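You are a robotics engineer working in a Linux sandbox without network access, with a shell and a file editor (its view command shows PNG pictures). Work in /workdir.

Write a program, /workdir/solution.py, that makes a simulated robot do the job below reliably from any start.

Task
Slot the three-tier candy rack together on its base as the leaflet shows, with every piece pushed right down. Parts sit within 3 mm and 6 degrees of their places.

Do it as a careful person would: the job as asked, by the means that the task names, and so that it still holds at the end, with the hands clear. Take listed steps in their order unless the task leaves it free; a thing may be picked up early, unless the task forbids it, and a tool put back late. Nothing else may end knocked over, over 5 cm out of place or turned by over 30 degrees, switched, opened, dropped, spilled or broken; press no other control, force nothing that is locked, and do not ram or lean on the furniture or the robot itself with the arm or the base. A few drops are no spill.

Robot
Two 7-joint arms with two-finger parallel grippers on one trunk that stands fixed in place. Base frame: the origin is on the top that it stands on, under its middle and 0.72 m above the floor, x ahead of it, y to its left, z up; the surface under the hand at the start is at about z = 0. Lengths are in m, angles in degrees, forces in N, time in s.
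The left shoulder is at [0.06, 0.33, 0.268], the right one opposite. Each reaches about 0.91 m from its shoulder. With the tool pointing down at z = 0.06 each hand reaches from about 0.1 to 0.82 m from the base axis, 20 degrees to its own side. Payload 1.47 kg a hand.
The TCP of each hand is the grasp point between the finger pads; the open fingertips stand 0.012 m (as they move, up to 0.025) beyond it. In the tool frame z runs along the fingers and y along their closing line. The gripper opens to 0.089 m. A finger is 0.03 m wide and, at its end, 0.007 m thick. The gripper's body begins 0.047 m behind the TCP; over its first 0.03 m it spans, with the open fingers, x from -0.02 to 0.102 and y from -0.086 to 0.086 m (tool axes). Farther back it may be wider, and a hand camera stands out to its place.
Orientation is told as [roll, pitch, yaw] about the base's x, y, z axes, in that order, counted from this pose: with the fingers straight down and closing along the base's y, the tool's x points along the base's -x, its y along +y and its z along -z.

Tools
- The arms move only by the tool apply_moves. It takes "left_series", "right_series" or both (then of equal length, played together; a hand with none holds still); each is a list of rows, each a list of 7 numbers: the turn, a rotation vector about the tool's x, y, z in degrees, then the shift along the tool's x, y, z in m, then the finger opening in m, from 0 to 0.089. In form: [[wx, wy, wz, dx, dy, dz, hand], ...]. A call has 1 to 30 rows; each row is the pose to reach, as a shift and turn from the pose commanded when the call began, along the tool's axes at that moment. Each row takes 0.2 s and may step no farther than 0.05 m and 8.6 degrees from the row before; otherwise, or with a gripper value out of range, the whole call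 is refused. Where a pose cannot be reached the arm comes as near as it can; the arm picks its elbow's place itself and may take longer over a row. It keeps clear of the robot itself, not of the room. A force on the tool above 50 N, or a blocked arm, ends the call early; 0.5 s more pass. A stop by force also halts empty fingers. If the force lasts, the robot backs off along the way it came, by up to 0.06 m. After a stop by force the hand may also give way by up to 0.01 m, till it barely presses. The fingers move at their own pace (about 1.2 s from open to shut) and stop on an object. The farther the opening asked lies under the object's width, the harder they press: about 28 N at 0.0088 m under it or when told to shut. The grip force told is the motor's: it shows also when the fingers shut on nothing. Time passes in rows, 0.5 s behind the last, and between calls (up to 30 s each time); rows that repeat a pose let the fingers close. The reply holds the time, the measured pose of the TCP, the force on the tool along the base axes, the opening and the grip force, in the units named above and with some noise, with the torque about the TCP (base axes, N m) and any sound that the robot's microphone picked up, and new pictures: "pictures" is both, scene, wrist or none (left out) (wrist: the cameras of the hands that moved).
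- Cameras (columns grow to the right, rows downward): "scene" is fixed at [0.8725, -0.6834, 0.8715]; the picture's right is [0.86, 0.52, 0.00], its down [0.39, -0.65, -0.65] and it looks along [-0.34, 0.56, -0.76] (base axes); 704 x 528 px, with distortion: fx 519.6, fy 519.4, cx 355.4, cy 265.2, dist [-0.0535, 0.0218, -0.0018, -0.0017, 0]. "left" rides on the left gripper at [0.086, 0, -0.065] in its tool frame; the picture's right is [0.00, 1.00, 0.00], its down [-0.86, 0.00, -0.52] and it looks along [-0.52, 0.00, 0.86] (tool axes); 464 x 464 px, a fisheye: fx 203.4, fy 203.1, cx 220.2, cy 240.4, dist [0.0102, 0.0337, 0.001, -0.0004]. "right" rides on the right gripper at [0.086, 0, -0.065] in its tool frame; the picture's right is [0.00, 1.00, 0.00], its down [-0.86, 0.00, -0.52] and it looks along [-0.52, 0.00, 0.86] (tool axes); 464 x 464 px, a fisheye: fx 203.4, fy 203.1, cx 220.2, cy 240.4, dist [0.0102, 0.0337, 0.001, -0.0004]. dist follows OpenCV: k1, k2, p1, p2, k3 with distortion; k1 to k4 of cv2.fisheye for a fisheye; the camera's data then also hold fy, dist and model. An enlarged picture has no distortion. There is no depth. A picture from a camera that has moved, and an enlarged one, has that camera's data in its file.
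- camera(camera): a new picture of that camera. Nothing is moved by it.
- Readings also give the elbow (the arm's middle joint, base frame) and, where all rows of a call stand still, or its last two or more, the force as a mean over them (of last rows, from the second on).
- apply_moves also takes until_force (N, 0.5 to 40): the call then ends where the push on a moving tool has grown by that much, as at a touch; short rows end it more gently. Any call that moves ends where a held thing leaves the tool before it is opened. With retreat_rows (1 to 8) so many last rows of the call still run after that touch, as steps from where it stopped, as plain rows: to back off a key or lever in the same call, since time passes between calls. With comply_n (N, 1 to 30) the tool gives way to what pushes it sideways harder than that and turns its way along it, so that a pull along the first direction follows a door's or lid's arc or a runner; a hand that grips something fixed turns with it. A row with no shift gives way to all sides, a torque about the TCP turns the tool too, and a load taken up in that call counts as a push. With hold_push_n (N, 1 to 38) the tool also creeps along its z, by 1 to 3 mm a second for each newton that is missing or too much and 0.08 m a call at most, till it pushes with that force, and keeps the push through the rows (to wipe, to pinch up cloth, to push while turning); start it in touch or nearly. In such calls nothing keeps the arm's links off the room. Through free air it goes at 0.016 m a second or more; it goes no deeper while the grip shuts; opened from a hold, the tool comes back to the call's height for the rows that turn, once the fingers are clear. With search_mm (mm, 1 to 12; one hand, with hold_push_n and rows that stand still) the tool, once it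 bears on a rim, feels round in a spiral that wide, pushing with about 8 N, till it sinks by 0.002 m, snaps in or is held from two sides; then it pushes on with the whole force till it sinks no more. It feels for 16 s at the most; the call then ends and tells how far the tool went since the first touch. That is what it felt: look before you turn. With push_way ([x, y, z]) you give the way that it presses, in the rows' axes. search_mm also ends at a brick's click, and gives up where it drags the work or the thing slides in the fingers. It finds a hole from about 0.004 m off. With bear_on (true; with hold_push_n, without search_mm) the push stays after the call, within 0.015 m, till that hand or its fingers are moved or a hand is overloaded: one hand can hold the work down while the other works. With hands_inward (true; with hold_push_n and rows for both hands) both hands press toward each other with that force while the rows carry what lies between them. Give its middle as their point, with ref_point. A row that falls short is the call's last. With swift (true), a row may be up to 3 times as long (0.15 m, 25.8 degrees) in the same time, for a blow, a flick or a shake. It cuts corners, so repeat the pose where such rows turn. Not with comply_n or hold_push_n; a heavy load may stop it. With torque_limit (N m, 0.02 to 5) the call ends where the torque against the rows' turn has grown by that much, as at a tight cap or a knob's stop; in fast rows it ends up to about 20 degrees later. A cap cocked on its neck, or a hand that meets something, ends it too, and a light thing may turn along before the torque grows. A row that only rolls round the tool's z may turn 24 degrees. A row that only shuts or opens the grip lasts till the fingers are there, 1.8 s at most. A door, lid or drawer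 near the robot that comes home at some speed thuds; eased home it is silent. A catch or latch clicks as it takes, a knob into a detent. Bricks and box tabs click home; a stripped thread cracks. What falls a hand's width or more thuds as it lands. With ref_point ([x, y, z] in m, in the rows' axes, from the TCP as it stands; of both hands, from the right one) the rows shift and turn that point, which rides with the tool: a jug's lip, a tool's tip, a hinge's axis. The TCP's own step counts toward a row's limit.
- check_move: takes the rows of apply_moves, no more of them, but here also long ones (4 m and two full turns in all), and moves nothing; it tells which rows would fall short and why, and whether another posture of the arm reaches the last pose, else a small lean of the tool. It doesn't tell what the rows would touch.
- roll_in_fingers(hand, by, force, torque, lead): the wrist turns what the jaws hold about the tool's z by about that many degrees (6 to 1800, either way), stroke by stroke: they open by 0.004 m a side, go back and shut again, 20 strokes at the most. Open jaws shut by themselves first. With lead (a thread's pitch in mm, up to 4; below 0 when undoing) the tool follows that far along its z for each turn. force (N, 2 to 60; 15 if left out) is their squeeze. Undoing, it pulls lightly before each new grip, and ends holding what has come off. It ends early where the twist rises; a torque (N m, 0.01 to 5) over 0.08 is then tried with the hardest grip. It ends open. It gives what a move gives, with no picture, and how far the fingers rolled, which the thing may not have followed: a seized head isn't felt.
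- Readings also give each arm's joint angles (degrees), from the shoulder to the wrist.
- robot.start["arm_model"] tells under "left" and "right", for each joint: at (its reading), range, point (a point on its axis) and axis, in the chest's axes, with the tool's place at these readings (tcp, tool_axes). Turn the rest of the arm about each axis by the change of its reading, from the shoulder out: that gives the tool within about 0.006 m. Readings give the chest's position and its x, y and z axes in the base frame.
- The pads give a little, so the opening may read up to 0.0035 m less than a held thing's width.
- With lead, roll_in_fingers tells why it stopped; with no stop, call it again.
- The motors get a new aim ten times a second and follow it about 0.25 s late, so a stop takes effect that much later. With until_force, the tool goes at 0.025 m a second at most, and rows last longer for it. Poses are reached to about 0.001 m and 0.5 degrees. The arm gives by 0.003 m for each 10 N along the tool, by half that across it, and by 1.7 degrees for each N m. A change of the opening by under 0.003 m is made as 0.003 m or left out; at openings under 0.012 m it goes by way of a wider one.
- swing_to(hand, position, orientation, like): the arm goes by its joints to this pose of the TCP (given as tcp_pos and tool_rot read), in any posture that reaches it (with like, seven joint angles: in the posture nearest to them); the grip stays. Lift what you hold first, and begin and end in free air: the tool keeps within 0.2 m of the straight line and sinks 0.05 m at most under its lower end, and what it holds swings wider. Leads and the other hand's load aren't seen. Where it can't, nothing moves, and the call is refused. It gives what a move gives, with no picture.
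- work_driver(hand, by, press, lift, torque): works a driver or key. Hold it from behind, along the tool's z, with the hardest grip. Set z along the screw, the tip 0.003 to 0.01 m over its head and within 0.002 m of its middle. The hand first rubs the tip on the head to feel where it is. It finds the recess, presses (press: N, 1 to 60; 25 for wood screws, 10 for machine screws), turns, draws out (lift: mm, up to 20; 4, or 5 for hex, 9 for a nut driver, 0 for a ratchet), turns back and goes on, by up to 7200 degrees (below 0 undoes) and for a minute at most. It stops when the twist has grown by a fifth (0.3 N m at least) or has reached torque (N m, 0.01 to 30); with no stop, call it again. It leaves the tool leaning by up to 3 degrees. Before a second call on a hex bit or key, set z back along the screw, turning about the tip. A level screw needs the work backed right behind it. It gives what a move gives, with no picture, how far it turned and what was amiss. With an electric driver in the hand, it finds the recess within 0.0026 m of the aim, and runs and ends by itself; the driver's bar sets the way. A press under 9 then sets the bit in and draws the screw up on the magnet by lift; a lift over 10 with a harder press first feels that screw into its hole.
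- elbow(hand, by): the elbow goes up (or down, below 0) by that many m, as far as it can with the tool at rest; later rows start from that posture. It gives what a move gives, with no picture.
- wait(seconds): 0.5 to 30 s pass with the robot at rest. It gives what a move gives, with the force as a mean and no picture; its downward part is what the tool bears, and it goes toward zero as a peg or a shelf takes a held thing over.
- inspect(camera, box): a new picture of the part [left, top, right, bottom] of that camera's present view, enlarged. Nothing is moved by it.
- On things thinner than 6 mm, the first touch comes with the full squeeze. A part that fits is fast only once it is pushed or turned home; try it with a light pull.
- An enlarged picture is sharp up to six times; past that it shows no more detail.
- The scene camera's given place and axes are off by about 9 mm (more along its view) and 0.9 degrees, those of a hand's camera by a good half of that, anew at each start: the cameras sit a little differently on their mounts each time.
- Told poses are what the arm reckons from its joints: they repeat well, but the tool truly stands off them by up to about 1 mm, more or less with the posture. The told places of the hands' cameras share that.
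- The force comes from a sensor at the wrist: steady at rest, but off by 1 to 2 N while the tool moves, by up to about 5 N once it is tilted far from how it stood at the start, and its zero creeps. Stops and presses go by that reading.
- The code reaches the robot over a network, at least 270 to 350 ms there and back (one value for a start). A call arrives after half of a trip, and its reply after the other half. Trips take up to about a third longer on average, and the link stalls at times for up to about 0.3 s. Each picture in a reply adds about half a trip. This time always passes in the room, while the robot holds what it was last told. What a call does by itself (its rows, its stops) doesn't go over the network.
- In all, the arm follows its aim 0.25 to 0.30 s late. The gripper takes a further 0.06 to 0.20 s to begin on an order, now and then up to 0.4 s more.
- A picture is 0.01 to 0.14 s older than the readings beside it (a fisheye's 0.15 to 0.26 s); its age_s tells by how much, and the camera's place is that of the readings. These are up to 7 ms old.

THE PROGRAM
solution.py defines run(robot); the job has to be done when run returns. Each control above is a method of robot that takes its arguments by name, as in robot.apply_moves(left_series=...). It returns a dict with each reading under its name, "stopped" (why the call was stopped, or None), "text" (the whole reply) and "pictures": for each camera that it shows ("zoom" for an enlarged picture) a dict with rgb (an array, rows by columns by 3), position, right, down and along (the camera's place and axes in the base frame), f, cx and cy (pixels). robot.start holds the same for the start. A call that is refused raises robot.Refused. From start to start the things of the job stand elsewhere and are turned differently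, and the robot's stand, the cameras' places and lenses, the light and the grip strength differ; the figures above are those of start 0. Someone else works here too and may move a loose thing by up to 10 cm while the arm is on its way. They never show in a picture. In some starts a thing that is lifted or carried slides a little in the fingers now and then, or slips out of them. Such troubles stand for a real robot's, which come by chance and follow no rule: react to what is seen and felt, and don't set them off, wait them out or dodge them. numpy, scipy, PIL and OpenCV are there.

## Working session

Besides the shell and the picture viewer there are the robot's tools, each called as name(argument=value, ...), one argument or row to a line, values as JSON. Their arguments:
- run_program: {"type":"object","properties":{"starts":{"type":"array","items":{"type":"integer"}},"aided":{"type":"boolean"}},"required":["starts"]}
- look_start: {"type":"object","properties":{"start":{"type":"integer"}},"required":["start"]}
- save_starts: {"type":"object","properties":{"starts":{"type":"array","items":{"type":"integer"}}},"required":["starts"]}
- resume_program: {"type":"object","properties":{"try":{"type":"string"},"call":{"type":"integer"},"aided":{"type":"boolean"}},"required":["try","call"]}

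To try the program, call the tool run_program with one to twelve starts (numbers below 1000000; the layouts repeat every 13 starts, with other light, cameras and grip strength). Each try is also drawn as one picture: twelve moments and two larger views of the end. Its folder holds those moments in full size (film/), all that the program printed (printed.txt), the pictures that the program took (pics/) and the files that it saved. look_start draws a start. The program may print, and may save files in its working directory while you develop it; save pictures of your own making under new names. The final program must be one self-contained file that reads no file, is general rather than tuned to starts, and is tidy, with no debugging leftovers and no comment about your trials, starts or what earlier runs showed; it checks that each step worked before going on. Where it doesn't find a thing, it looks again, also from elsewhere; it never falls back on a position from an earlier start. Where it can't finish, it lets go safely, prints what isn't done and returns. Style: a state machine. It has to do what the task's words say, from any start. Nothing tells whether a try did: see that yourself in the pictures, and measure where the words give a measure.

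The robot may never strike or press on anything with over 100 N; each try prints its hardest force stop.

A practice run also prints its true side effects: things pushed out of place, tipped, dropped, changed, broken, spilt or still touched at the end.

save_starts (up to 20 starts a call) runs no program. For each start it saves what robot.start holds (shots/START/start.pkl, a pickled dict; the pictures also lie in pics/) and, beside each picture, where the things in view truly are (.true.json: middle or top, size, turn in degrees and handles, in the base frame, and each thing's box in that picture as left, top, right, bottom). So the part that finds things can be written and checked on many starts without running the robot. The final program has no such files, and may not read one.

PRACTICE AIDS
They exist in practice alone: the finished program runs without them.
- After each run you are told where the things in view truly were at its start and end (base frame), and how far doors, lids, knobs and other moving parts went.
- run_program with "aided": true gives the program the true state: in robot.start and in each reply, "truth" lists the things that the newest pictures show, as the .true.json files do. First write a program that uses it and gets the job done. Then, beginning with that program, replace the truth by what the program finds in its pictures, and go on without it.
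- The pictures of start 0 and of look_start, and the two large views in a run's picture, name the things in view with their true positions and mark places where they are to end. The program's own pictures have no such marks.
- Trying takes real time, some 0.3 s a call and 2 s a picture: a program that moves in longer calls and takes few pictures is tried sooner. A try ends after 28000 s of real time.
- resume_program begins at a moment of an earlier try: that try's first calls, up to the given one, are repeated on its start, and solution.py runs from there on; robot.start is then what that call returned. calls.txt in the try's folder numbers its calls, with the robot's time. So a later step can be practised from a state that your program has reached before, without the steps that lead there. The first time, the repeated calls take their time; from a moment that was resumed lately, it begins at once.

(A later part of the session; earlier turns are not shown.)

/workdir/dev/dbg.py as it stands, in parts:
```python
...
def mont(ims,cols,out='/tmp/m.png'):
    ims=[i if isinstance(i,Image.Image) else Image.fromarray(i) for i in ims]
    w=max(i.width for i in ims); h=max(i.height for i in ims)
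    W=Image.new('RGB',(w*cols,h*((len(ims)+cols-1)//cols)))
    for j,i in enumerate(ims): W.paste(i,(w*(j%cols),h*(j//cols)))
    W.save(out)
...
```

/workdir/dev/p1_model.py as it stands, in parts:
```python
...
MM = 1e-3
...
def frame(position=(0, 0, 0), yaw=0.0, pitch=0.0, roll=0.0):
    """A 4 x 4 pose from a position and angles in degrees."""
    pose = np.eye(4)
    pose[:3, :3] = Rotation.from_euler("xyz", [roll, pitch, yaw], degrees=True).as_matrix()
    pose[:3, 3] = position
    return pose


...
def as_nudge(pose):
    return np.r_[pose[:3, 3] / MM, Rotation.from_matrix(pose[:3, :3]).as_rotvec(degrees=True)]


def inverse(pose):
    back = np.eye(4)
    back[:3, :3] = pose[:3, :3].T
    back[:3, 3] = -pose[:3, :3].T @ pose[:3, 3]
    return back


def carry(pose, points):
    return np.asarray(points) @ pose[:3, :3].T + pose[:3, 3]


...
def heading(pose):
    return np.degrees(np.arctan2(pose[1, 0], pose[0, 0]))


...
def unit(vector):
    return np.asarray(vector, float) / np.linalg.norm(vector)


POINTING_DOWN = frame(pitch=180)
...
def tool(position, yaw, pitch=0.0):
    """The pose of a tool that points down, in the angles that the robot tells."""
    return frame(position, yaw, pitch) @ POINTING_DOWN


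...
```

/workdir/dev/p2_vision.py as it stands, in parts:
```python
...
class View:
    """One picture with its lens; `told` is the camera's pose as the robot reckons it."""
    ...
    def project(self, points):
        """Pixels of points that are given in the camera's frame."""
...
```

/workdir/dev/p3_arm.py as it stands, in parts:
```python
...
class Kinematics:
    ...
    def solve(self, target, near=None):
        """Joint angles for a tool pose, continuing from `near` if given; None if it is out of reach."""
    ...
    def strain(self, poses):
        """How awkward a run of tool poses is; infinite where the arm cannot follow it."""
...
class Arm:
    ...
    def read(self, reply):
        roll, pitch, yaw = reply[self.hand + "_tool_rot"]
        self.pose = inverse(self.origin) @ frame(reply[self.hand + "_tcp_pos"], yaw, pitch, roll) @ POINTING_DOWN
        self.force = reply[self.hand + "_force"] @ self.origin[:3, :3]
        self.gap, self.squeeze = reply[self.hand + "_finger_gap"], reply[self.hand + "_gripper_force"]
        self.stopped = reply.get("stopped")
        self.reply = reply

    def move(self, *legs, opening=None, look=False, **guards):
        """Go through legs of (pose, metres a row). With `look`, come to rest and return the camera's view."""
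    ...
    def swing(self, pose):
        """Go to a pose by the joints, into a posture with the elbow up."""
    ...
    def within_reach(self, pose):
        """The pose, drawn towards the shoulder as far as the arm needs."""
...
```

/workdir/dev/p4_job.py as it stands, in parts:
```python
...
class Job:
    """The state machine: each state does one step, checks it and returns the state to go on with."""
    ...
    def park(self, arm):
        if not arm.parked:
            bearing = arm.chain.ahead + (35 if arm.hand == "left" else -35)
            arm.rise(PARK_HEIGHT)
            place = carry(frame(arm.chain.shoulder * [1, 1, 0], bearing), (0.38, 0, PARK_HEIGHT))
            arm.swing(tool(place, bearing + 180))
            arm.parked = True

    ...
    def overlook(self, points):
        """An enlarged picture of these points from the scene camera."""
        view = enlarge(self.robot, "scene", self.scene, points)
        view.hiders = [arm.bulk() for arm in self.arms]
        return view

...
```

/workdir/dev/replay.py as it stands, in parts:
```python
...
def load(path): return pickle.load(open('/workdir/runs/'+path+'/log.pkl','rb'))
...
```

View /tmp/m.png

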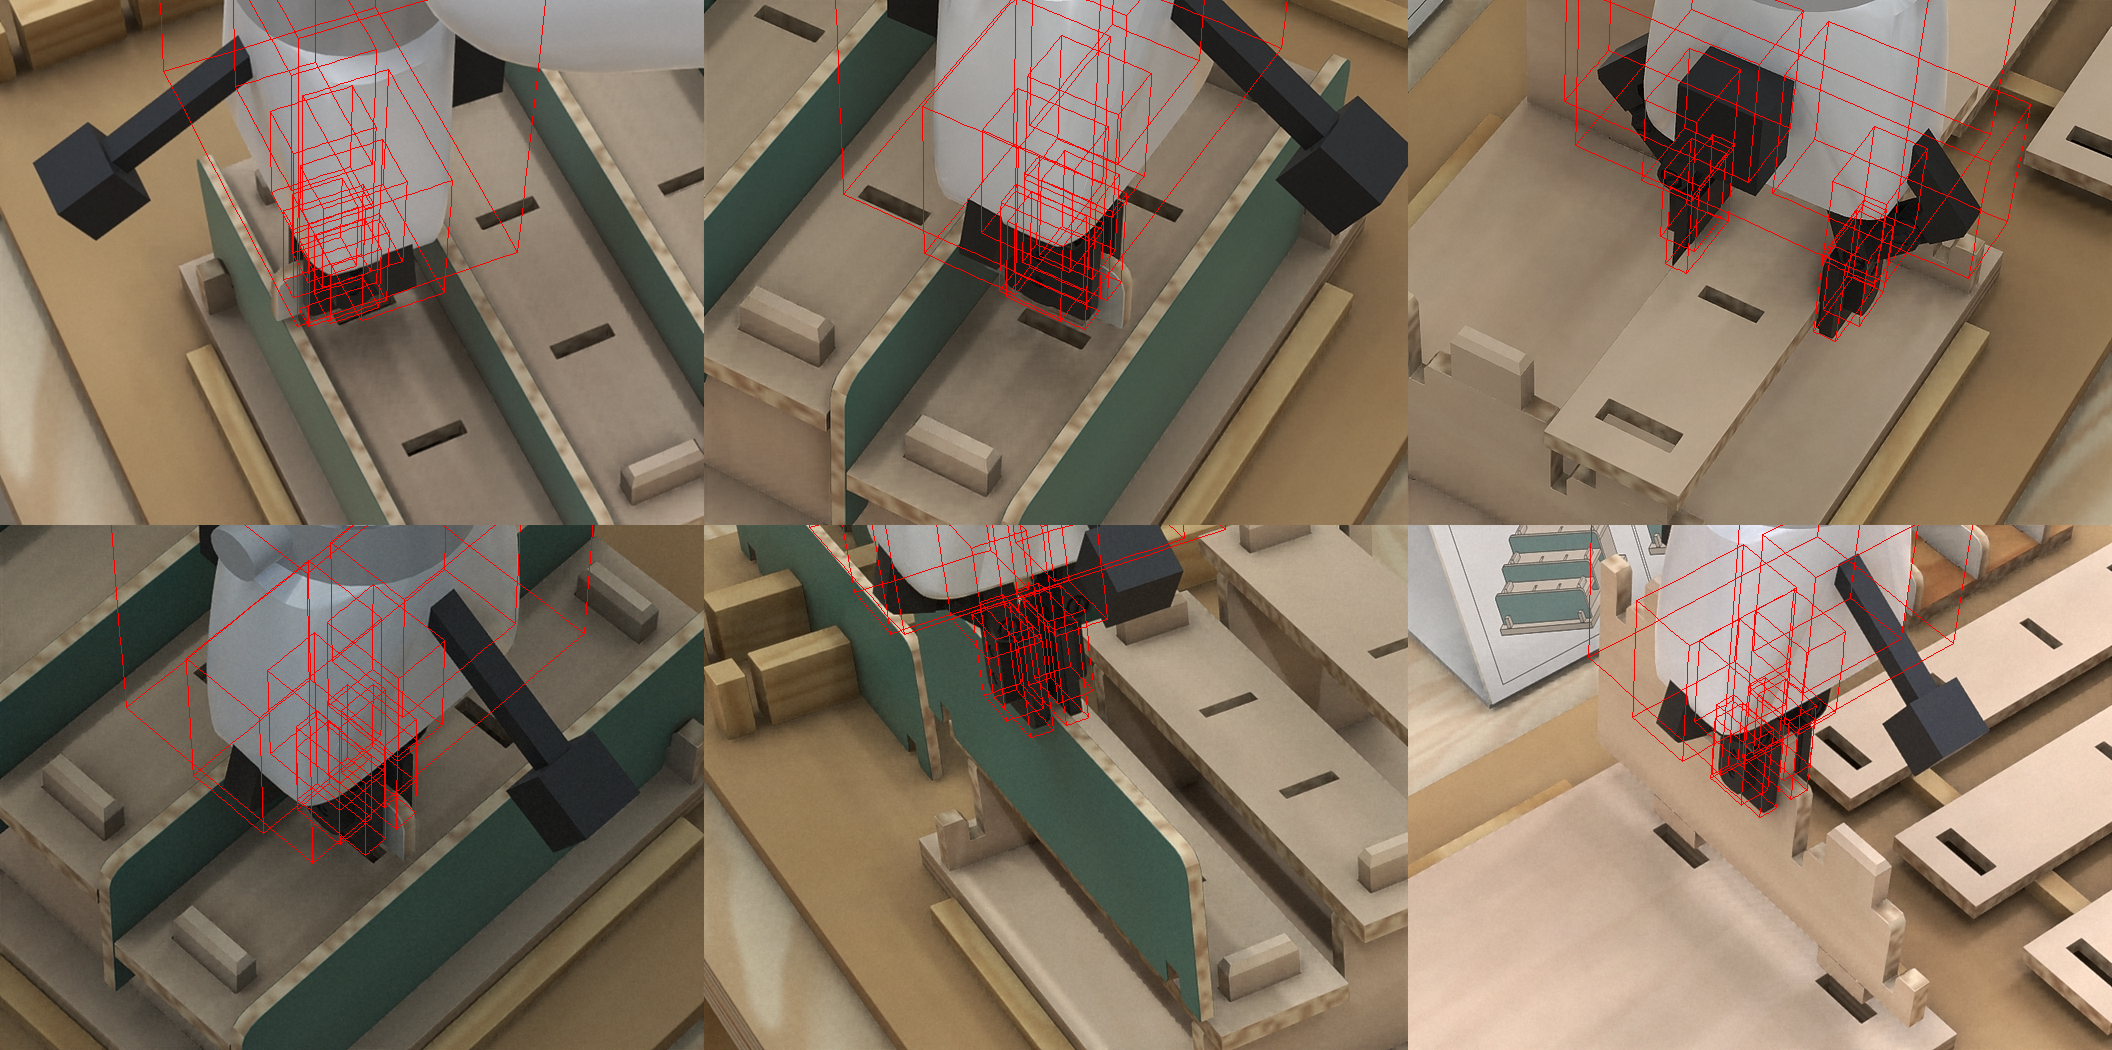

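```bash
cd /workdir/dev; cat > e7.py <<'E'

def axes_pose(p,z,x):
    z=unit(z); x=unit(np.array(x,float)-z*(z@np.array(x,float))); T=np.eye(4); T[:3,:3]=np.array([x,np.cross(z,x),z]).T; T[:3,3]=p; return T
def experiment(job,px):
    R,L=job.arms; lf=[t for t in px.truth if 'leaflet' in t['name']]
    normal=bool(lf) and lf[0]['tilt']<10; A=abs(heading(R.origin))<10
    out={}
    def shot(tag,v): out[tag]=v; v.slopes={}
    if normal and A:
        W=inverse(R.origin); cam=job.scene.pose; p=carry(W,(0.5,-0.2,0.3)); ray=unit(p-cam[:3,3]); down=unit(cam[:3,1]-ray*(ray@cam[:3,1]))
        for name,x in (('x',ray),('y',np.cross(ray,down))):
            best=min((axes_pose(p,down,s*x) for s in (1,-1)),key=lambda T:R.chain.strain([T]))
            R.swing(best)
            for g in ((0.089,0.06,0.03,0.006) if name=='x' else (0.03,)):
                R.move(opening=g); v=job.overlook(carry(R.pose,[(0,0,0.03),(0,0,-0.12),(0,0.09,0),(0,-0.09,0),(0.1,0,0)])); shot((name,g),v); v.tool=R.pose; v.gap=R.gap
            v=job.overlook(carry(R.pose,[(0,0,0.03),(0,0,-0.35),(0,0.09,0),(0,-0.09,0),(0.1,0,0)])); shot((name,'far'),v); v.tool=R.pose; v.gap=R.gap
    elif normal:
        W=inverse(R.origin)
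        for tag,(pa,za,xa,oa),(pb,zb,xb) in (
            ('lip',((0.05,0,0),(0,-1,-1),(1,0,0),0.075),((0,-0.02,0.047),(0,1,-1),(-1,0,0))),
            ('div',((0,0,0),(0,-1,-1),(0,1,-1),0.052),((0,0,0.027),(0,1,-1),(1,0,0)))):
            c=np.array([0.40,0,0.30]); a=W@axes_pose(c+pa,za,xa); b=W@axes_pose(c+np.array(pb)*[1,1,0]+(0,-0.015,0.015),zb,xb)
            print(tag,L.chain.solve(a),R.chain.solve(b))
            try:
                L.swing(a); L.move(opening=oa); R.swing(b@frame((0,0,-0.09))); R.move(opening=0.022)
                print(px._r.check_move(right_series=[[0,0,0,0,0,0.09,0.022]])['text'][:400])
                R.move((b,0.01),until_force=5); print('miss',as_nudge(inverse(b)@R.pose),R.stopped,R.force)
            except (Trouble,px.Refused) as e: print('trouble',e)
            shot(tag,job.overlook(carry(a,[(0.15,0.15,0.15),(-0.15,-0.15,-0.15),(0.15,-0.15,0.15),(-0.15,0.15,-0.15)])))
            R.move((R.aim@frame((0,0,-0.1)),0.02)); job.park(R); job.park(L)
    else:
        k=0
        for pos,yaw,tilt in (((-0.15,0.0,0.3),90,-25),((0.1,0.0,0.3),90,-25),((0.1,0.1,0.15),100,-35),((-0.12,0.08,0.15),80,-35)):
            T=tool(pos,yaw+180,-tilt) if 0 else frame(pos,yaw)@frame(pitch=tilt)@POINTING_DOWN
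            T=L.within_reach(T); print(pos,L.chain.solve(T))
            try: L.swing(T); shot(k,L.move(look=True))
            except (Trouble,px.Refused) as e: print('trouble',e)
            k+=1
        job.park(L)
        shot('scene',job.overlook([(-0.45,0.25,0),(0.15,0.25,0),(-0.45,0.75,0.3),(0.15,0.75,0.3),(-0.3,0.25,0.35),(0.1,0.7,0)]))
        shot('close',job.overlook([(-0.2,0.2,0),(0.15,0.2,0),(-0.2,0.45,0.0),(0.15,0.45,0.0)]))
    pickle.dump({k:v.__dict__ for k,v in out.items()},open('shots.pkl','wb'))
_reg=Job.register
def register(self):
    _reg(self); experiment(self,self.robot); return None
Job.register=register
E
cat p1_model.py p2_vision.py p3_arm.py p4_job.py dbg_run.py e7.py > ../solution.py; python -c "import ast;ast.parse(open('/workdir/solution.py').read())"
```

```text
(no output)
```

run_program(
  starts=[0,1,8,9],
  aided=true,
)

```text
start 0: the program ran to its end; ended at 81 s after 32 calls; force stops 0; side effects: none; picture: runs/014_start0/film.png
truly, at the start (base frame, m): stepped rack side middle [0.457, -0.355, 0.083], turned 90.0 degrees; stepped rack side middle [0.405, -0.355, 0.083], turned 90.0 degrees; slotted rack shelf middle [0.656, 0.245, 0.029], turned 90.0 degrees; slotted rack shelf middle [0.486, 0.245, 0.029], turned 90.0 degrees; slotted rack shelf middle [0.571, 0.245, 0.029], turned 90.0 degrees; rack lip middle [0.665, -0.355, 0.052], turned 90.0 degrees; rack lip middle [0.613, -0.355, 0.052], turned 90.0 degrees; rack lip middle [0.561, -0.355, 0.052], turned 90.0 degrees; rack header middle [0.509, -0.355, 0.07], turned 90.0 degrees; lane divider middle [0.405, 0.153, 0.033], turned 180.0 degrees; lane divider middle [0.405, 0.199, 0.033], turned 180.0 degrees; lane divider middle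 [0.405, 0.245, 0.033], turned 180.0 degrees; lane divider middle [0.405, 0.291, 0.033], turned 180.0 degrees; lane divider middle [0.405, 0.337, 0.033], turned 180.0 degrees; candy rack leaflet middle [0.249, 0.238, 0.133], turned 90.0 degrees; candy rack base middle [0.535, -0.055, 0.022], turned 90.0 degrees
truly, at the end (base frame, m): stepped rack side middle [0.457, -0.355, 0.083], turned 90.0 degrees; stepped rack side middle [0.405, -0.355, 0.083], turned 90.0 degrees; slotted rack shelf middle [0.656, 0.245, 0.029], turned 90.0 degrees; slotted rack shelf middle [0.486, 0.245, 0.029], turned 90.0 degrees; slotted rack shelf middle [0.571, 0.245, 0.029], turned 90.0 degrees; rack lip middle [0.665, -0.355, 0.052], turned 90.0 degrees; rack lip middle [0.613, -0.355, 0.052], turned 90.0 degrees; rack lip middle [0.561, -0.355, 0.052], turned 90.0 degrees; rack header middle [0.509, -0.355, 0.07], turned 90.0 degrees; lane divider middle [0.405, 0.153, 0.033], turned 180.0 degrees; lane divider middle [0.405, 0.199, 0.033], turned 180.0 degrees; lane divider middle [0.405, 0.245, 0.033], turned 180.0 degrees; lane divider middle [0.405, 0.291, 0.033], turned 180.0 degrees; lane divider middle [0.405, 0.337, 0.033], turned 180.0 degrees; painted trim middle [0.37, 0.76, 0.189], turned -90.0 degrees; routing template middle [0.22, 0.76, 0.189], turned -90.0 degrees
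(-0.15, 0.0, 0.3) [ 56.9  24.9   0.   66.9 -14.  108.9 -35.1]
(0.1, 0.0, 0.3) [ 42.4  40.7   0.   42.8 -19.7 112.7 -52.5]
(0.1, 0.1, 0.15) [ 36.5  57.8   0.   40.  -24.4 107.6 -45.6]
(-0.12, 0.08, 0.15) [ 53.   20.5   0.  100.4 -24.8  85.1 -38.9]
Not done: left side, right side, shelf 1, shelf 2, shelf 3, lip 1, lip 2, lip 3, header, divider 1, divider 2, divider 3, divider 4, divider 5

start 1: the program ran to its end; ended at 110 s after 42 calls; force stops 0; side effects: none; picture: runs/014_start1/film.png
truly, at the start (base frame, m): stepped rack side middle [0.214, -0.15, 0.083], turned 45.0 degrees; stepped rack side middle [0.177, -0.113, 0.083], turned 45.0 degrees; slotted rack shelf middle [0.779, 0.134, 0.029], turned 45.0 degrees; slotted rack shelf middle [0.658, 0.254, 0.029], turned 45.0 degrees; slotted rack shelf middle [0.718, 0.194, 0.029], turned 45.0 degrees; rack lip middle [0.361, -0.297, 0.052], turned 45.0 degrees; rack lip middle [0.324, -0.26, 0.052], turned 45.0 degrees; rack lip middle [0.287, -0.223, 0.052], turned 45.0 degrees; rack header middle [0.25, -0.187, 0.07], turned 45.0 degrees; lane divider middle [0.536, 0.246, 0.033], turned 135.0 degrees; lane divider middle [0.569, 0.279, 0.033], turned 135.0 degrees; lane divider middle [0.601, 0.311, 0.033], turned 135.0 degrees; lane divider middle [0.634, 0.344, 0.033], turned 135.0 degrees; lane divider middle [0.666, 0.376, 0.033], turned 135.0 degrees; candy rack base middle [0.481, 0.007, 0.022], turned 45.0 degrees; rack jig board middle [0.481, 0.007, 0.023], turned 45.0 degrees
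truly, at the end (base frame, m): stepped rack side middle [0.214, -0.15, 0.083], turned 45.0 degrees; stepped rack side middle [0.177, -0.113, 0.083], turned 45.0 degrees; slotted rack shelf middle [0.779, 0.134, 0.029], turned 45.0 degrees; slotted rack shelf middle [0.658, 0.254, 0.029], turned 45.0 degrees; slotted rack shelf middle [0.718, 0.194, 0.029], turned 45.0 degrees; rack lip middle [0.361, -0.297, 0.052], turned 45.0 degrees; rack lip middle [0.324, -0.26, 0.052], turned 45.0 degrees; rack lip middle [0.287, -0.223, 0.052], turned 45.0 degrees; rack header middle [0.25, -0.187, 0.07], turned 45.0 degrees; lane divider middle [0.536, 0.246, 0.033], turned 135.0 degrees; lane divider middle [0.569, 0.279, 0.033], turned 135.0 degrees; lane divider middle [0.601, 0.311, 0.033], turned 135.0 degrees; lane divider middle [0.634, 0.344, 0.033], turned 135.0 degrees; lane divider middle [0.666, 0.376, 0.033], turned 135.0 degrees; candy rack leaflet middle [0.534, 0.482, 0.133], turned 48.0 degrees
lip [ 26.9  -7.8   0.  125.3  52.7  52.4  -3. ] [ 24.8 -20.5   0.  134.8  50.8  55.9 178.6]
every row is in reach
miss [ 0.6 -0.1  0.5 -0.   0.1  0.1] None [-0.   0.4 -0.4]
div [ 30.7 -16.5   0.  134.1  52.9  49.6  89.5] [ 27.9 -18.8   0.  133.5  51.2  53.3   0.3]
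every row is in reach
miss [-0.4 -0.2  0.1 -0.  -0.1  0.1] None [0.1 0.4 0.2]
Not done: left side, right side, shelf 1, shelf 2, shelf 3, lip 1, lip 2, lip 3, header, divider 1, divider 2, divider 3, divider 4, divider 5

start 8: the program ran to its end; ended at 80 s after 32 calls; force stops 0; side effects: none; picture: runs/014_start8/film.png
truly, at the start (base frame, m): stepped rack side middle [0.214, -0.15, 0.083], turned 45.0 degrees; stepped rack side middle [0.177, -0.113, 0.083], turned 45.0 degrees; slotted rack shelf middle [0.779, 0.134, 0.029], turned 45.0 degrees; slotted rack shelf middle [0.657, 0.252, 0.029], turned 45.0 degrees; slotted rack shelf middle [0.718, 0.194, 0.029], turned 45.0 degrees; rack lip middle [0.361, -0.297, 0.052], turned 45.0 degrees; rack lip middle [0.324, -0.26, 0.052], turned 45.0 degrees; rack lip middle [0.287, -0.223, 0.052], turned 45.0 degrees; rack header middle [0.25, -0.187, 0.07], turned 45.0 degrees; lane divider middle [0.536, 0.246, 0.033], turned 135.0 degrees; lane divider middle [0.569, 0.279, 0.033], turned 135.0 degrees; lane divider middle [0.6, 0.309, 0.033], turned 136.0 degrees; candy rack leaflet middle [0.575, 0.482, 0.093], turned 152.0 degrees; candy rack base middle [0.481, 0.007, 0.022], turned 45.0 degrees; rack jig board middle [0.481, 0.007, 0.023], turned 45.0 degrees
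truly, at the end (base frame, m): stepped rack side middle [0.214, -0.15, 0.083], turned 45.0 degrees; stepped rack side middle [0.177, -0.113, 0.083], turned 45.0 degrees; slotted rack shelf middle [0.779, 0.134, 0.029], turned 45.0 degrees; slotted rack shelf middle [0.657, 0.252, 0.029], turned 45.0 degrees; slotted rack shelf middle [0.718, 0.194, 0.029], turned 45.0 degrees; rack lip middle [0.361, -0.297, 0.052], turned 45.0 degrees; rack lip middle [0.324, -0.26, 0.052], turned 45.0 degrees; rack lip middle [0.287, -0.223, 0.052], turned 45.0 degrees; rack header middle [0.25, -0.187, 0.07], turned 45.0 degrees; lane divider middle [0.536, 0.246, 0.033], turned 135.0 degrees; lane divider middle [0.569, 0.279, 0.033], turned 135.0 degrees; lane divider middle [0.6, 0.309, 0.033], turned 136.0 degrees; candy rack leaflet middle [0.575, 0.482, 0.093], turned 152.0 degrees
(-0.15, 0.0, 0.3) [ 49.5 -19.6   0.  122.9 -25.4  79.7 -80.4]
(0.1, 0.0, 0.3) [ 48.3  34.2   0.   56.5 -25.   90.7 -86.8]
(0.1, 0.1, 0.15) [ 41.5  41.    0.   71.6 -36.1  75.1 -71.7]
(-0.12, 0.08, 0.15) [ 37.9  -8.3   0.  140.5 -48.   47.4 -73.9]
Not done: left side, right side, shelf 1, shelf 2, shelf 3, lip 1, lip 2, lip 3, header, divider 1, divider 2, divider 3, divider 4, divider 5

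start 9: the program ran to its end; ended at 81 s after 33 calls; force stops 0; side effects: none; picture: runs/014_start9/film.png
truly, at the start (base frame, m): stepped rack side middle [0.214, -0.15, 0.083], turned 45.0 degrees; stepped rack side middle [0.177, -0.113, 0.083], turned 45.0 degrees; slotted rack shelf middle [0.779, 0.132, 0.029], turned 45.0 degrees; slotted rack shelf middle [0.659, 0.253, 0.029], turned 45.0 degrees; slotted rack shelf middle [0.719, 0.193, 0.029], turned 45.0 degrees; rack lip middle [0.361, -0.297, 0.052], turned 45.0 degrees; rack lip middle [0.324, -0.261, 0.052], turned 45.0 degrees; rack lip middle [0.287, -0.224, 0.052], turned 45.0 degrees; rack header middle [0.251, -0.187, 0.07], turned 45.0 degrees; lane divider middle [0.537, 0.245, 0.033], turned 135.0 degrees; lane divider middle [0.57, 0.278, 0.033], turned 135.0 degrees; lane divider middle [0.603, 0.31, 0.033], turned 135.0 degrees; lane divider middle [0.636, 0.342, 0.033], turned 135.0 degrees; lane divider middle [0.665, 0.37, 0.036], turned 137.0 degrees; candy rack base middle [0.481, 0.006, 0.022], turned 45.0 degrees; rack jig board middle [0.482, 0.006, 0.023], turned 45.0 degrees
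truly, at the end (base frame, m): stepped rack side middle [0.214, -0.15, 0.083], turned 45.0 degrees; stepped rack side middle [0.177, -0.113, 0.083], turned 45.0 degrees; slotted rack shelf middle [0.779, 0.132, 0.029], turned 45.0 degrees; slotted rack shelf middle [0.659, 0.253, 0.029], turned 45.0 degrees; slotted rack shelf middle [0.719, 0.193, 0.029], turned 45.0 degrees; rack lip middle [0.361, -0.297, 0.052], turned 45.0 degrees; rack lip middle [0.324, -0.261, 0.052], turned 45.0 degrees; rack lip middle [0.287, -0.224, 0.052], turned 45.0 degrees; rack header middle [0.251, -0.187, 0.07], turned 45.0 degrees; lane divider middle [0.537, 0.245, 0.033], turned 135.0 degrees; lane divider middle [0.57, 0.278, 0.033], turned 135.0 degrees; lane divider middle [0.603, 0.31, 0.033], turned 135.0 degrees; lane divider middle [0.636, 0.342, 0.033], turned 135.0 degrees; lane divider middle [0.665, 0.37, 0.036], turned 137.0 degrees; candy rack leaflet middle [0.761, 0.46, 0.247], turned -143.0 degrees
(-0.15, 0.0, 0.3) [ 49.4 -19.5   0.  122.9 -25.3  79.5 -80.5]
(0.1, 0.0, 0.3) [ 48.3  34.3   0.   56.3 -24.9  90.7 -86.9]
(0.1, 0.1, 0.15) [ 41.4  41.2   0.   71.3 -36.1  75.1 -71.8]
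(-0.12, 0.08, 0.15) [ 37.8  -8.1   0.  140.3 -48.   47.2 -73.9]
Not done: left side, right side, shelf 1, shelf 2, shelf 3, lip 1, lip 2, lip 3, header, divider 1, divider 2, divider 3, divider 4, divider 5
```

```bash
cd /workdir/dev; cat >> replay.py <<'E'
def shots(run):
    out={}
    for k,d in pickle.load(open('/workdir/runs/%s/shots.pkl'%run,'rb')).items():
        v=View.__new__(View); v.__dict__=d; out[k]=v
    return out
E
cat > /tmp/v.py <<'E'
exec(open('/workdir/dev/replay.py').read())
S=shots('014_start0'); ims=[]
for k,v in S.items():
    far=k[1]=='far'; s=1.0 if far else 2.6
    a=np.arange(-130,130,1/s); z=np.arange(-420 if far else -135,40,1/s); A,Z=np.meshgrid(a,z)
    P=np.dstack([0*A,A,Z] if k[0]=='x' else [A,0*A,Z])*MM
    px=v.project(carry(inverse(v.pose)@v.tool,P)); im=cv2.remap(v.data['rgb'],px.astype(np.float32),None,cv2.INTER_LINEAR)
    im=Image.fromarray((255*(im/255)**0.6).astype(np.uint8)); d=ImageDraw.Draw(im)
    st=50 if far else 20
    for t in range(-400,140,st):
        d.line([((t+130)*s,0),((t+130)*s,600)],fill=(255,0,0) if t==0 else (0,160,255)); d.text(((t+130)*s+2,2),str(t),fill='yellow')
        y=(t-z[0])*s; d.line([(0,y),(700,y)],fill=(255,0,0) if t==0 else (0,160,255)); d.text((2,y),str(t),fill='yellow')
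    d.text((30,20),str(k)+' %.4f'%v.gap,fill='white'); ims.append(im)
f=Image.new('RGB',(676,460)); f.paste(ims[4],(0,0)); f.paste(ims[6],(300,0))
mont(ims[:4]+[ims[5],f],3)
E
python /tmp/v.py
```

```text
Traceback (most recent call last):
  File "/tmp/v.py", line 4, in <module>
    far=k[1]=='far'; s=1.0 if far else 2.6
        ~^^^
TypeError: 'int' object is not subscriptable
```

View /tmp/m.png

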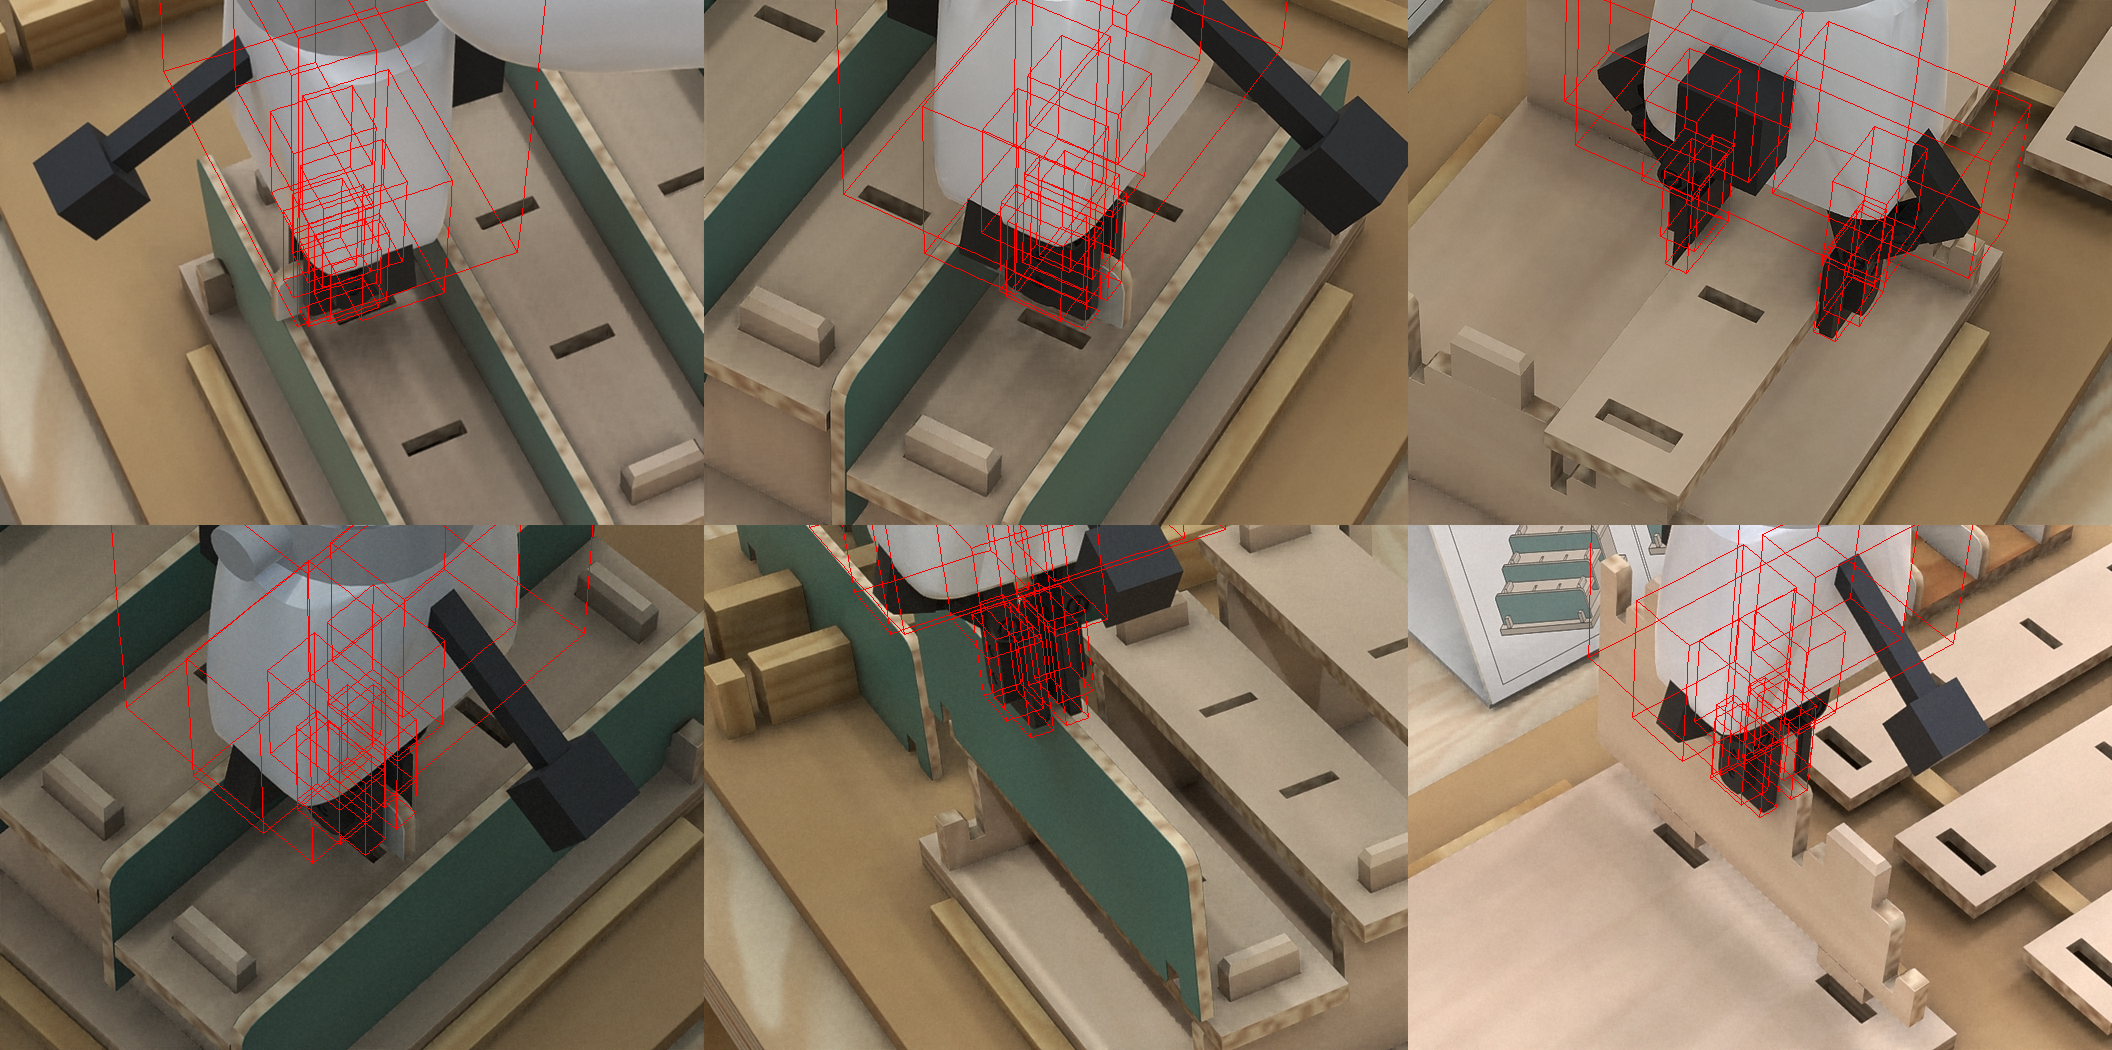

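```bash
cd /workdir/dev; sed -i "s/    if normal and A:/    if A:/" e7.py; cat p1_model.py p2_vision.py p3_arm.py p4_job.py dbg_run.py e7.py > ../solution.py
cat > /tmp/v2.py <<'E'
exec(open('/workdir/dev/replay.py').read())
ims=[]
for r in ('014_start8','014_start9'):
    S=shots(r); ims+=[S[k].data['rgb'] for k in (0,1,2,3)]
mont(ims,4,'/tmp/m2.png')
E
python /tmp/v2.py
```

```text
(no output)
```

run_program(
  starts=[0],
)

```text
start 0: the program ran to its end; ended at 60 s after 20 calls; force stops 0; side effects: none; picture: runs/015_start0/film.png
truly, at the start (base frame, m): stepped rack side middle [0.457, -0.355, 0.083], turned 90.0 degrees; stepped rack side middle [0.405, -0.355, 0.083], turned 90.0 degrees; slotted rack shelf middle [0.656, 0.245, 0.029], turned 90.0 degrees; slotted rack shelf middle [0.486, 0.245, 0.029], turned 90.0 degrees; slotted rack shelf middle [0.571, 0.245, 0.029], turned 90.0 degrees; rack lip middle [0.665, -0.355, 0.052], turned 90.0 degrees; rack lip middle [0.613, -0.355, 0.052], turned 90.0 degrees; rack lip middle [0.561, -0.355, 0.052], turned 90.0 degrees; rack header middle [0.509, -0.355, 0.07], turned 90.0 degrees; lane divider middle [0.405, 0.153, 0.033], turned 180.0 degrees; lane divider middle [0.405, 0.199, 0.033], turned 180.0 degrees; lane divider middle [0.405, 0.245, 0.033], turned 180.0 degrees; lane divider middle [0.405, 0.291, 0.033], turned 180.0 degrees; lane divider middle [0.405, 0.337, 0.033], turned 180.0 degrees; candy rack leaflet middle [0.249, 0.238, 0.133], turned 90.0 degrees; candy rack base middle [0.535, -0.055, 0.022], turned 90.0 degrees
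truly, at the end (base frame, m): stepped rack side middle [0.457, -0.355, 0.083], turned 90.0 degrees; stepped rack side middle [0.405, -0.355, 0.083], turned 90.0 degrees; slotted rack shelf middle [0.656, 0.245, 0.029], turned 90.0 degrees; slotted rack shelf middle [0.486, 0.245, 0.029], turned 90.0 degrees; slotted rack shelf middle [0.571, 0.245, 0.029], turned 90.0 degrees; rack lip middle [0.665, -0.355, 0.052], turned 90.0 degrees; rack lip middle [0.613, -0.355, 0.052], turned 90.0 degrees; rack lip middle [0.561, -0.355, 0.052], turned 90.0 degrees; rack header middle [0.509, -0.355, 0.07], turned 90.0 degrees; lane divider middle [0.405, 0.153, 0.033], turned 180.0 degrees; lane divider middle [0.405, 0.199, 0.033], turned 180.0 degrees; lane divider middle [0.405, 0.245, 0.033], turned 180.0 degrees; lane divider middle [0.405, 0.291, 0.033], turned 180.0 degrees; lane divider middle [0.405, 0.337, 0.033], turned 180.0 degrees; painted trim middle [0.37, 0.76, 0.189], turned -90.0 degrees; routing template middle [0.22, 0.76, 0.189], turned -90.0 degrees
Traceback (most recent call last):
  File "solution.py", line 1194, in run
    try: job.run()
         ~~~~~~~^^
  File "solution.py", line 803, in run
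    state = state()
  File "solution.py", line 1166, in g
    try: return f()
                ~^^
  File "solution.py", line 1244, in register
    _reg(self); experiment(self,self.robot); return None
                ~~~~~~~~~~^^^^^^^^^^^^^^^^^
  File "solution.py", line 1204, in experiment
    R,L=job.arms; lf=[t for t in px.truth if 'leaflet' in t['name']]
                                 ^^^^^^^^
TypeError: 'NoneType' object is not iterable
```

View /tmp/m2.png

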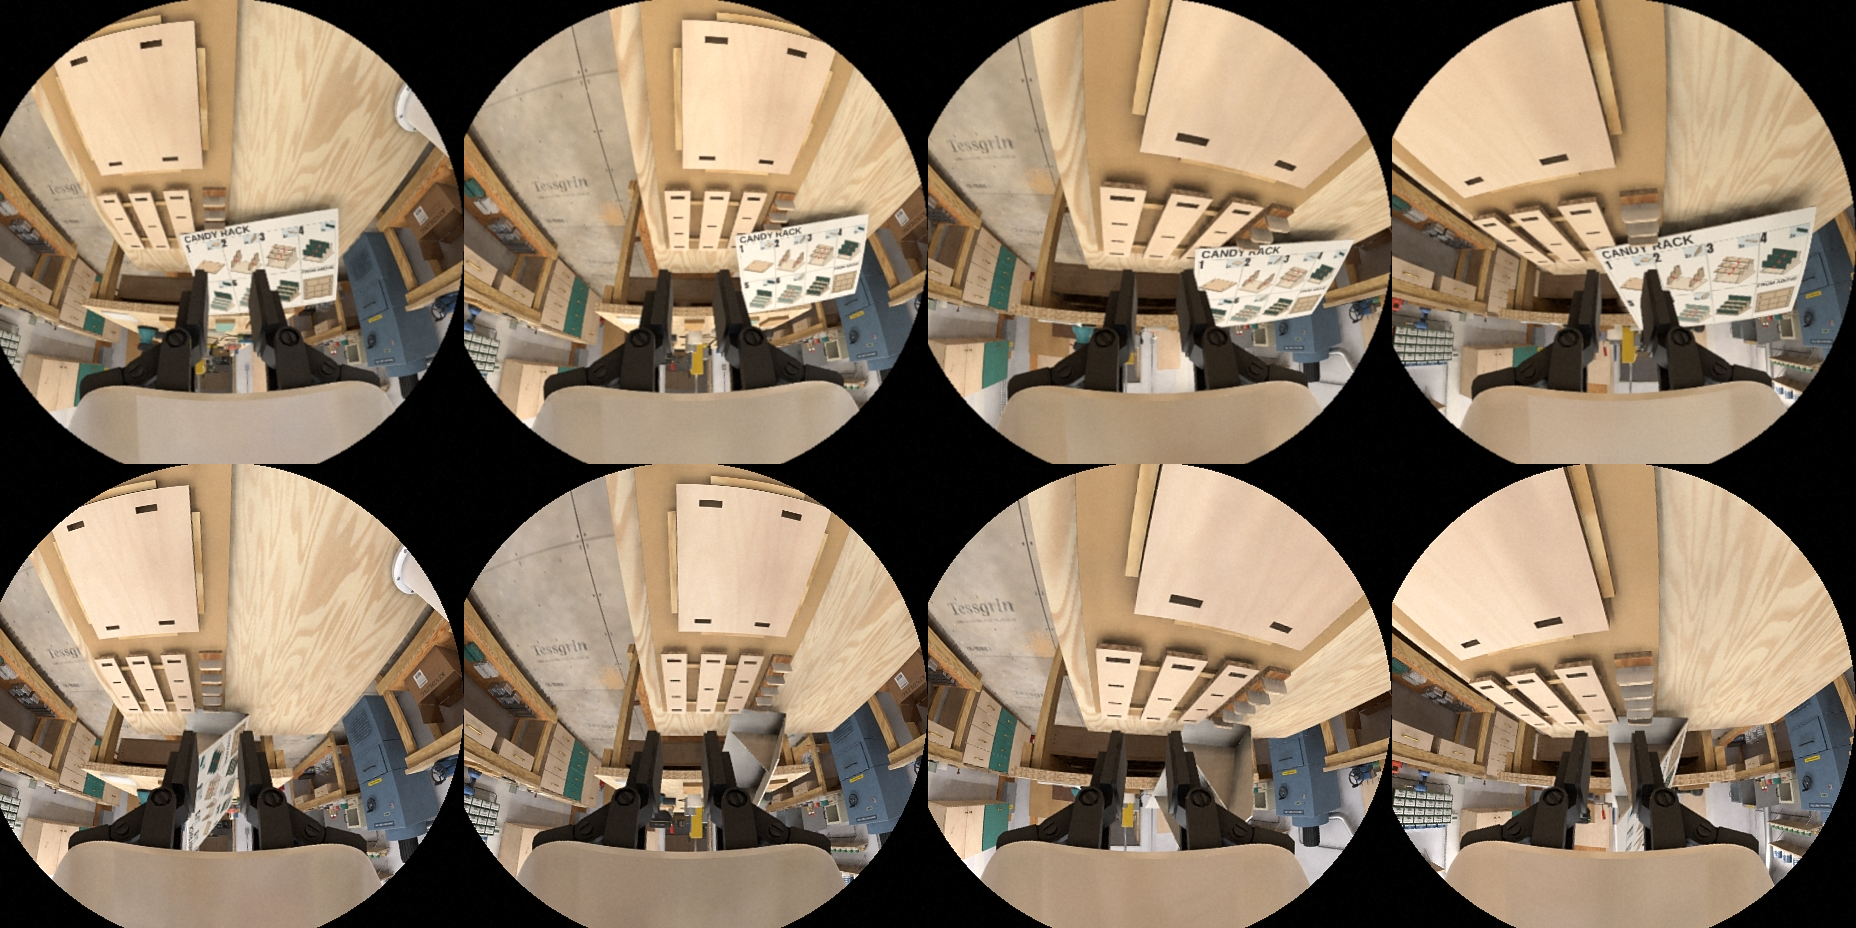

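run_program(
  starts=[0],
  aided=true,
)

```text
start 0: the program ran to its end; ended at 81 s after 34 calls; force stops 0; side effects: none; picture: runs/016_start0/film.png
truly, at the start (base frame, m): stepped rack side middle [0.457, -0.355, 0.083], turned 90.0 degrees; stepped rack side middle [0.405, -0.355, 0.083], turned 90.0 degrees; slotted rack shelf middle [0.656, 0.245, 0.029], turned 90.0 degrees; slotted rack shelf middle [0.486, 0.245, 0.029], turned 90.0 degrees; slotted rack shelf middle [0.571, 0.245, 0.029], turned 90.0 degrees; rack lip middle [0.665, -0.355, 0.052], turned 90.0 degrees; rack lip middle [0.613, -0.355, 0.052], turned 90.0 degrees; rack lip middle [0.561, -0.355, 0.052], turned 90.0 degrees; rack header middle [0.509, -0.355, 0.07], turned 90.0 degrees; lane divider middle [0.405, 0.153, 0.033], turned 180.0 degrees; lane divider middle [0.405, 0.199, 0.033], turned 180.0 degrees; lane divider middle [0.405, 0.245, 0.033], turned 180.0 degrees; lane divider middle [0.405, 0.291, 0.033], turned 180.0 degrees; lane divider middle [0.405, 0.337, 0.033], turned 180.0 degrees; candy rack leaflet middle [0.249, 0.238, 0.133], turned 90.0 degrees; candy rack base middle [0.535, -0.055, 0.022], turned 90.0 degrees
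truly, at the end (base frame, m): stepped rack side middle [0.457, -0.355, 0.083], turned 90.0 degrees; stepped rack side middle [0.405, -0.355, 0.083], turned 90.0 degrees; slotted rack shelf middle [0.656, 0.245, 0.029], turned 90.0 degrees; slotted rack shelf middle [0.486, 0.245, 0.029], turned 90.0 degrees; slotted rack shelf middle [0.571, 0.245, 0.029], turned 90.0 degrees; rack lip middle [0.665, -0.355, 0.052], turned 90.0 degrees; rack lip middle [0.613, -0.355, 0.052], turned 90.0 degrees; rack lip middle [0.561, -0.355, 0.052], turned 90.0 degrees; rack header middle [0.509, -0.355, 0.07], turned 90.0 degrees; lane divider middle [0.405, 0.153, 0.033], turned 180.0 degrees; lane divider middle [0.405, 0.199, 0.033], turned 180.0 degrees; lane divider middle [0.405, 0.245, 0.033], turned 180.0 degrees; lane divider middle [0.405, 0.291, 0.033], turned 180.0 degrees; lane divider middle [0.405, 0.337, 0.033], turned 180.0 degrees; painted trim middle [0.37, 0.76, 0.189], turned -90.0 degrees; routing template middle [0.22, 0.76, 0.189], turned -90.0 degrees
Not done: left side, right side, shelf 1, shelf 2, shelf 3, lip 1, lip 2, lip 3, header, divider 1, divider 2, divider 3, divider 4, divider 5
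```

```bash
cd /workdir/dev; sed -i 's/014_start0/016_start0/' /tmp/v.py; python /tmp/v.py && echo ok
```

```text
ok
```

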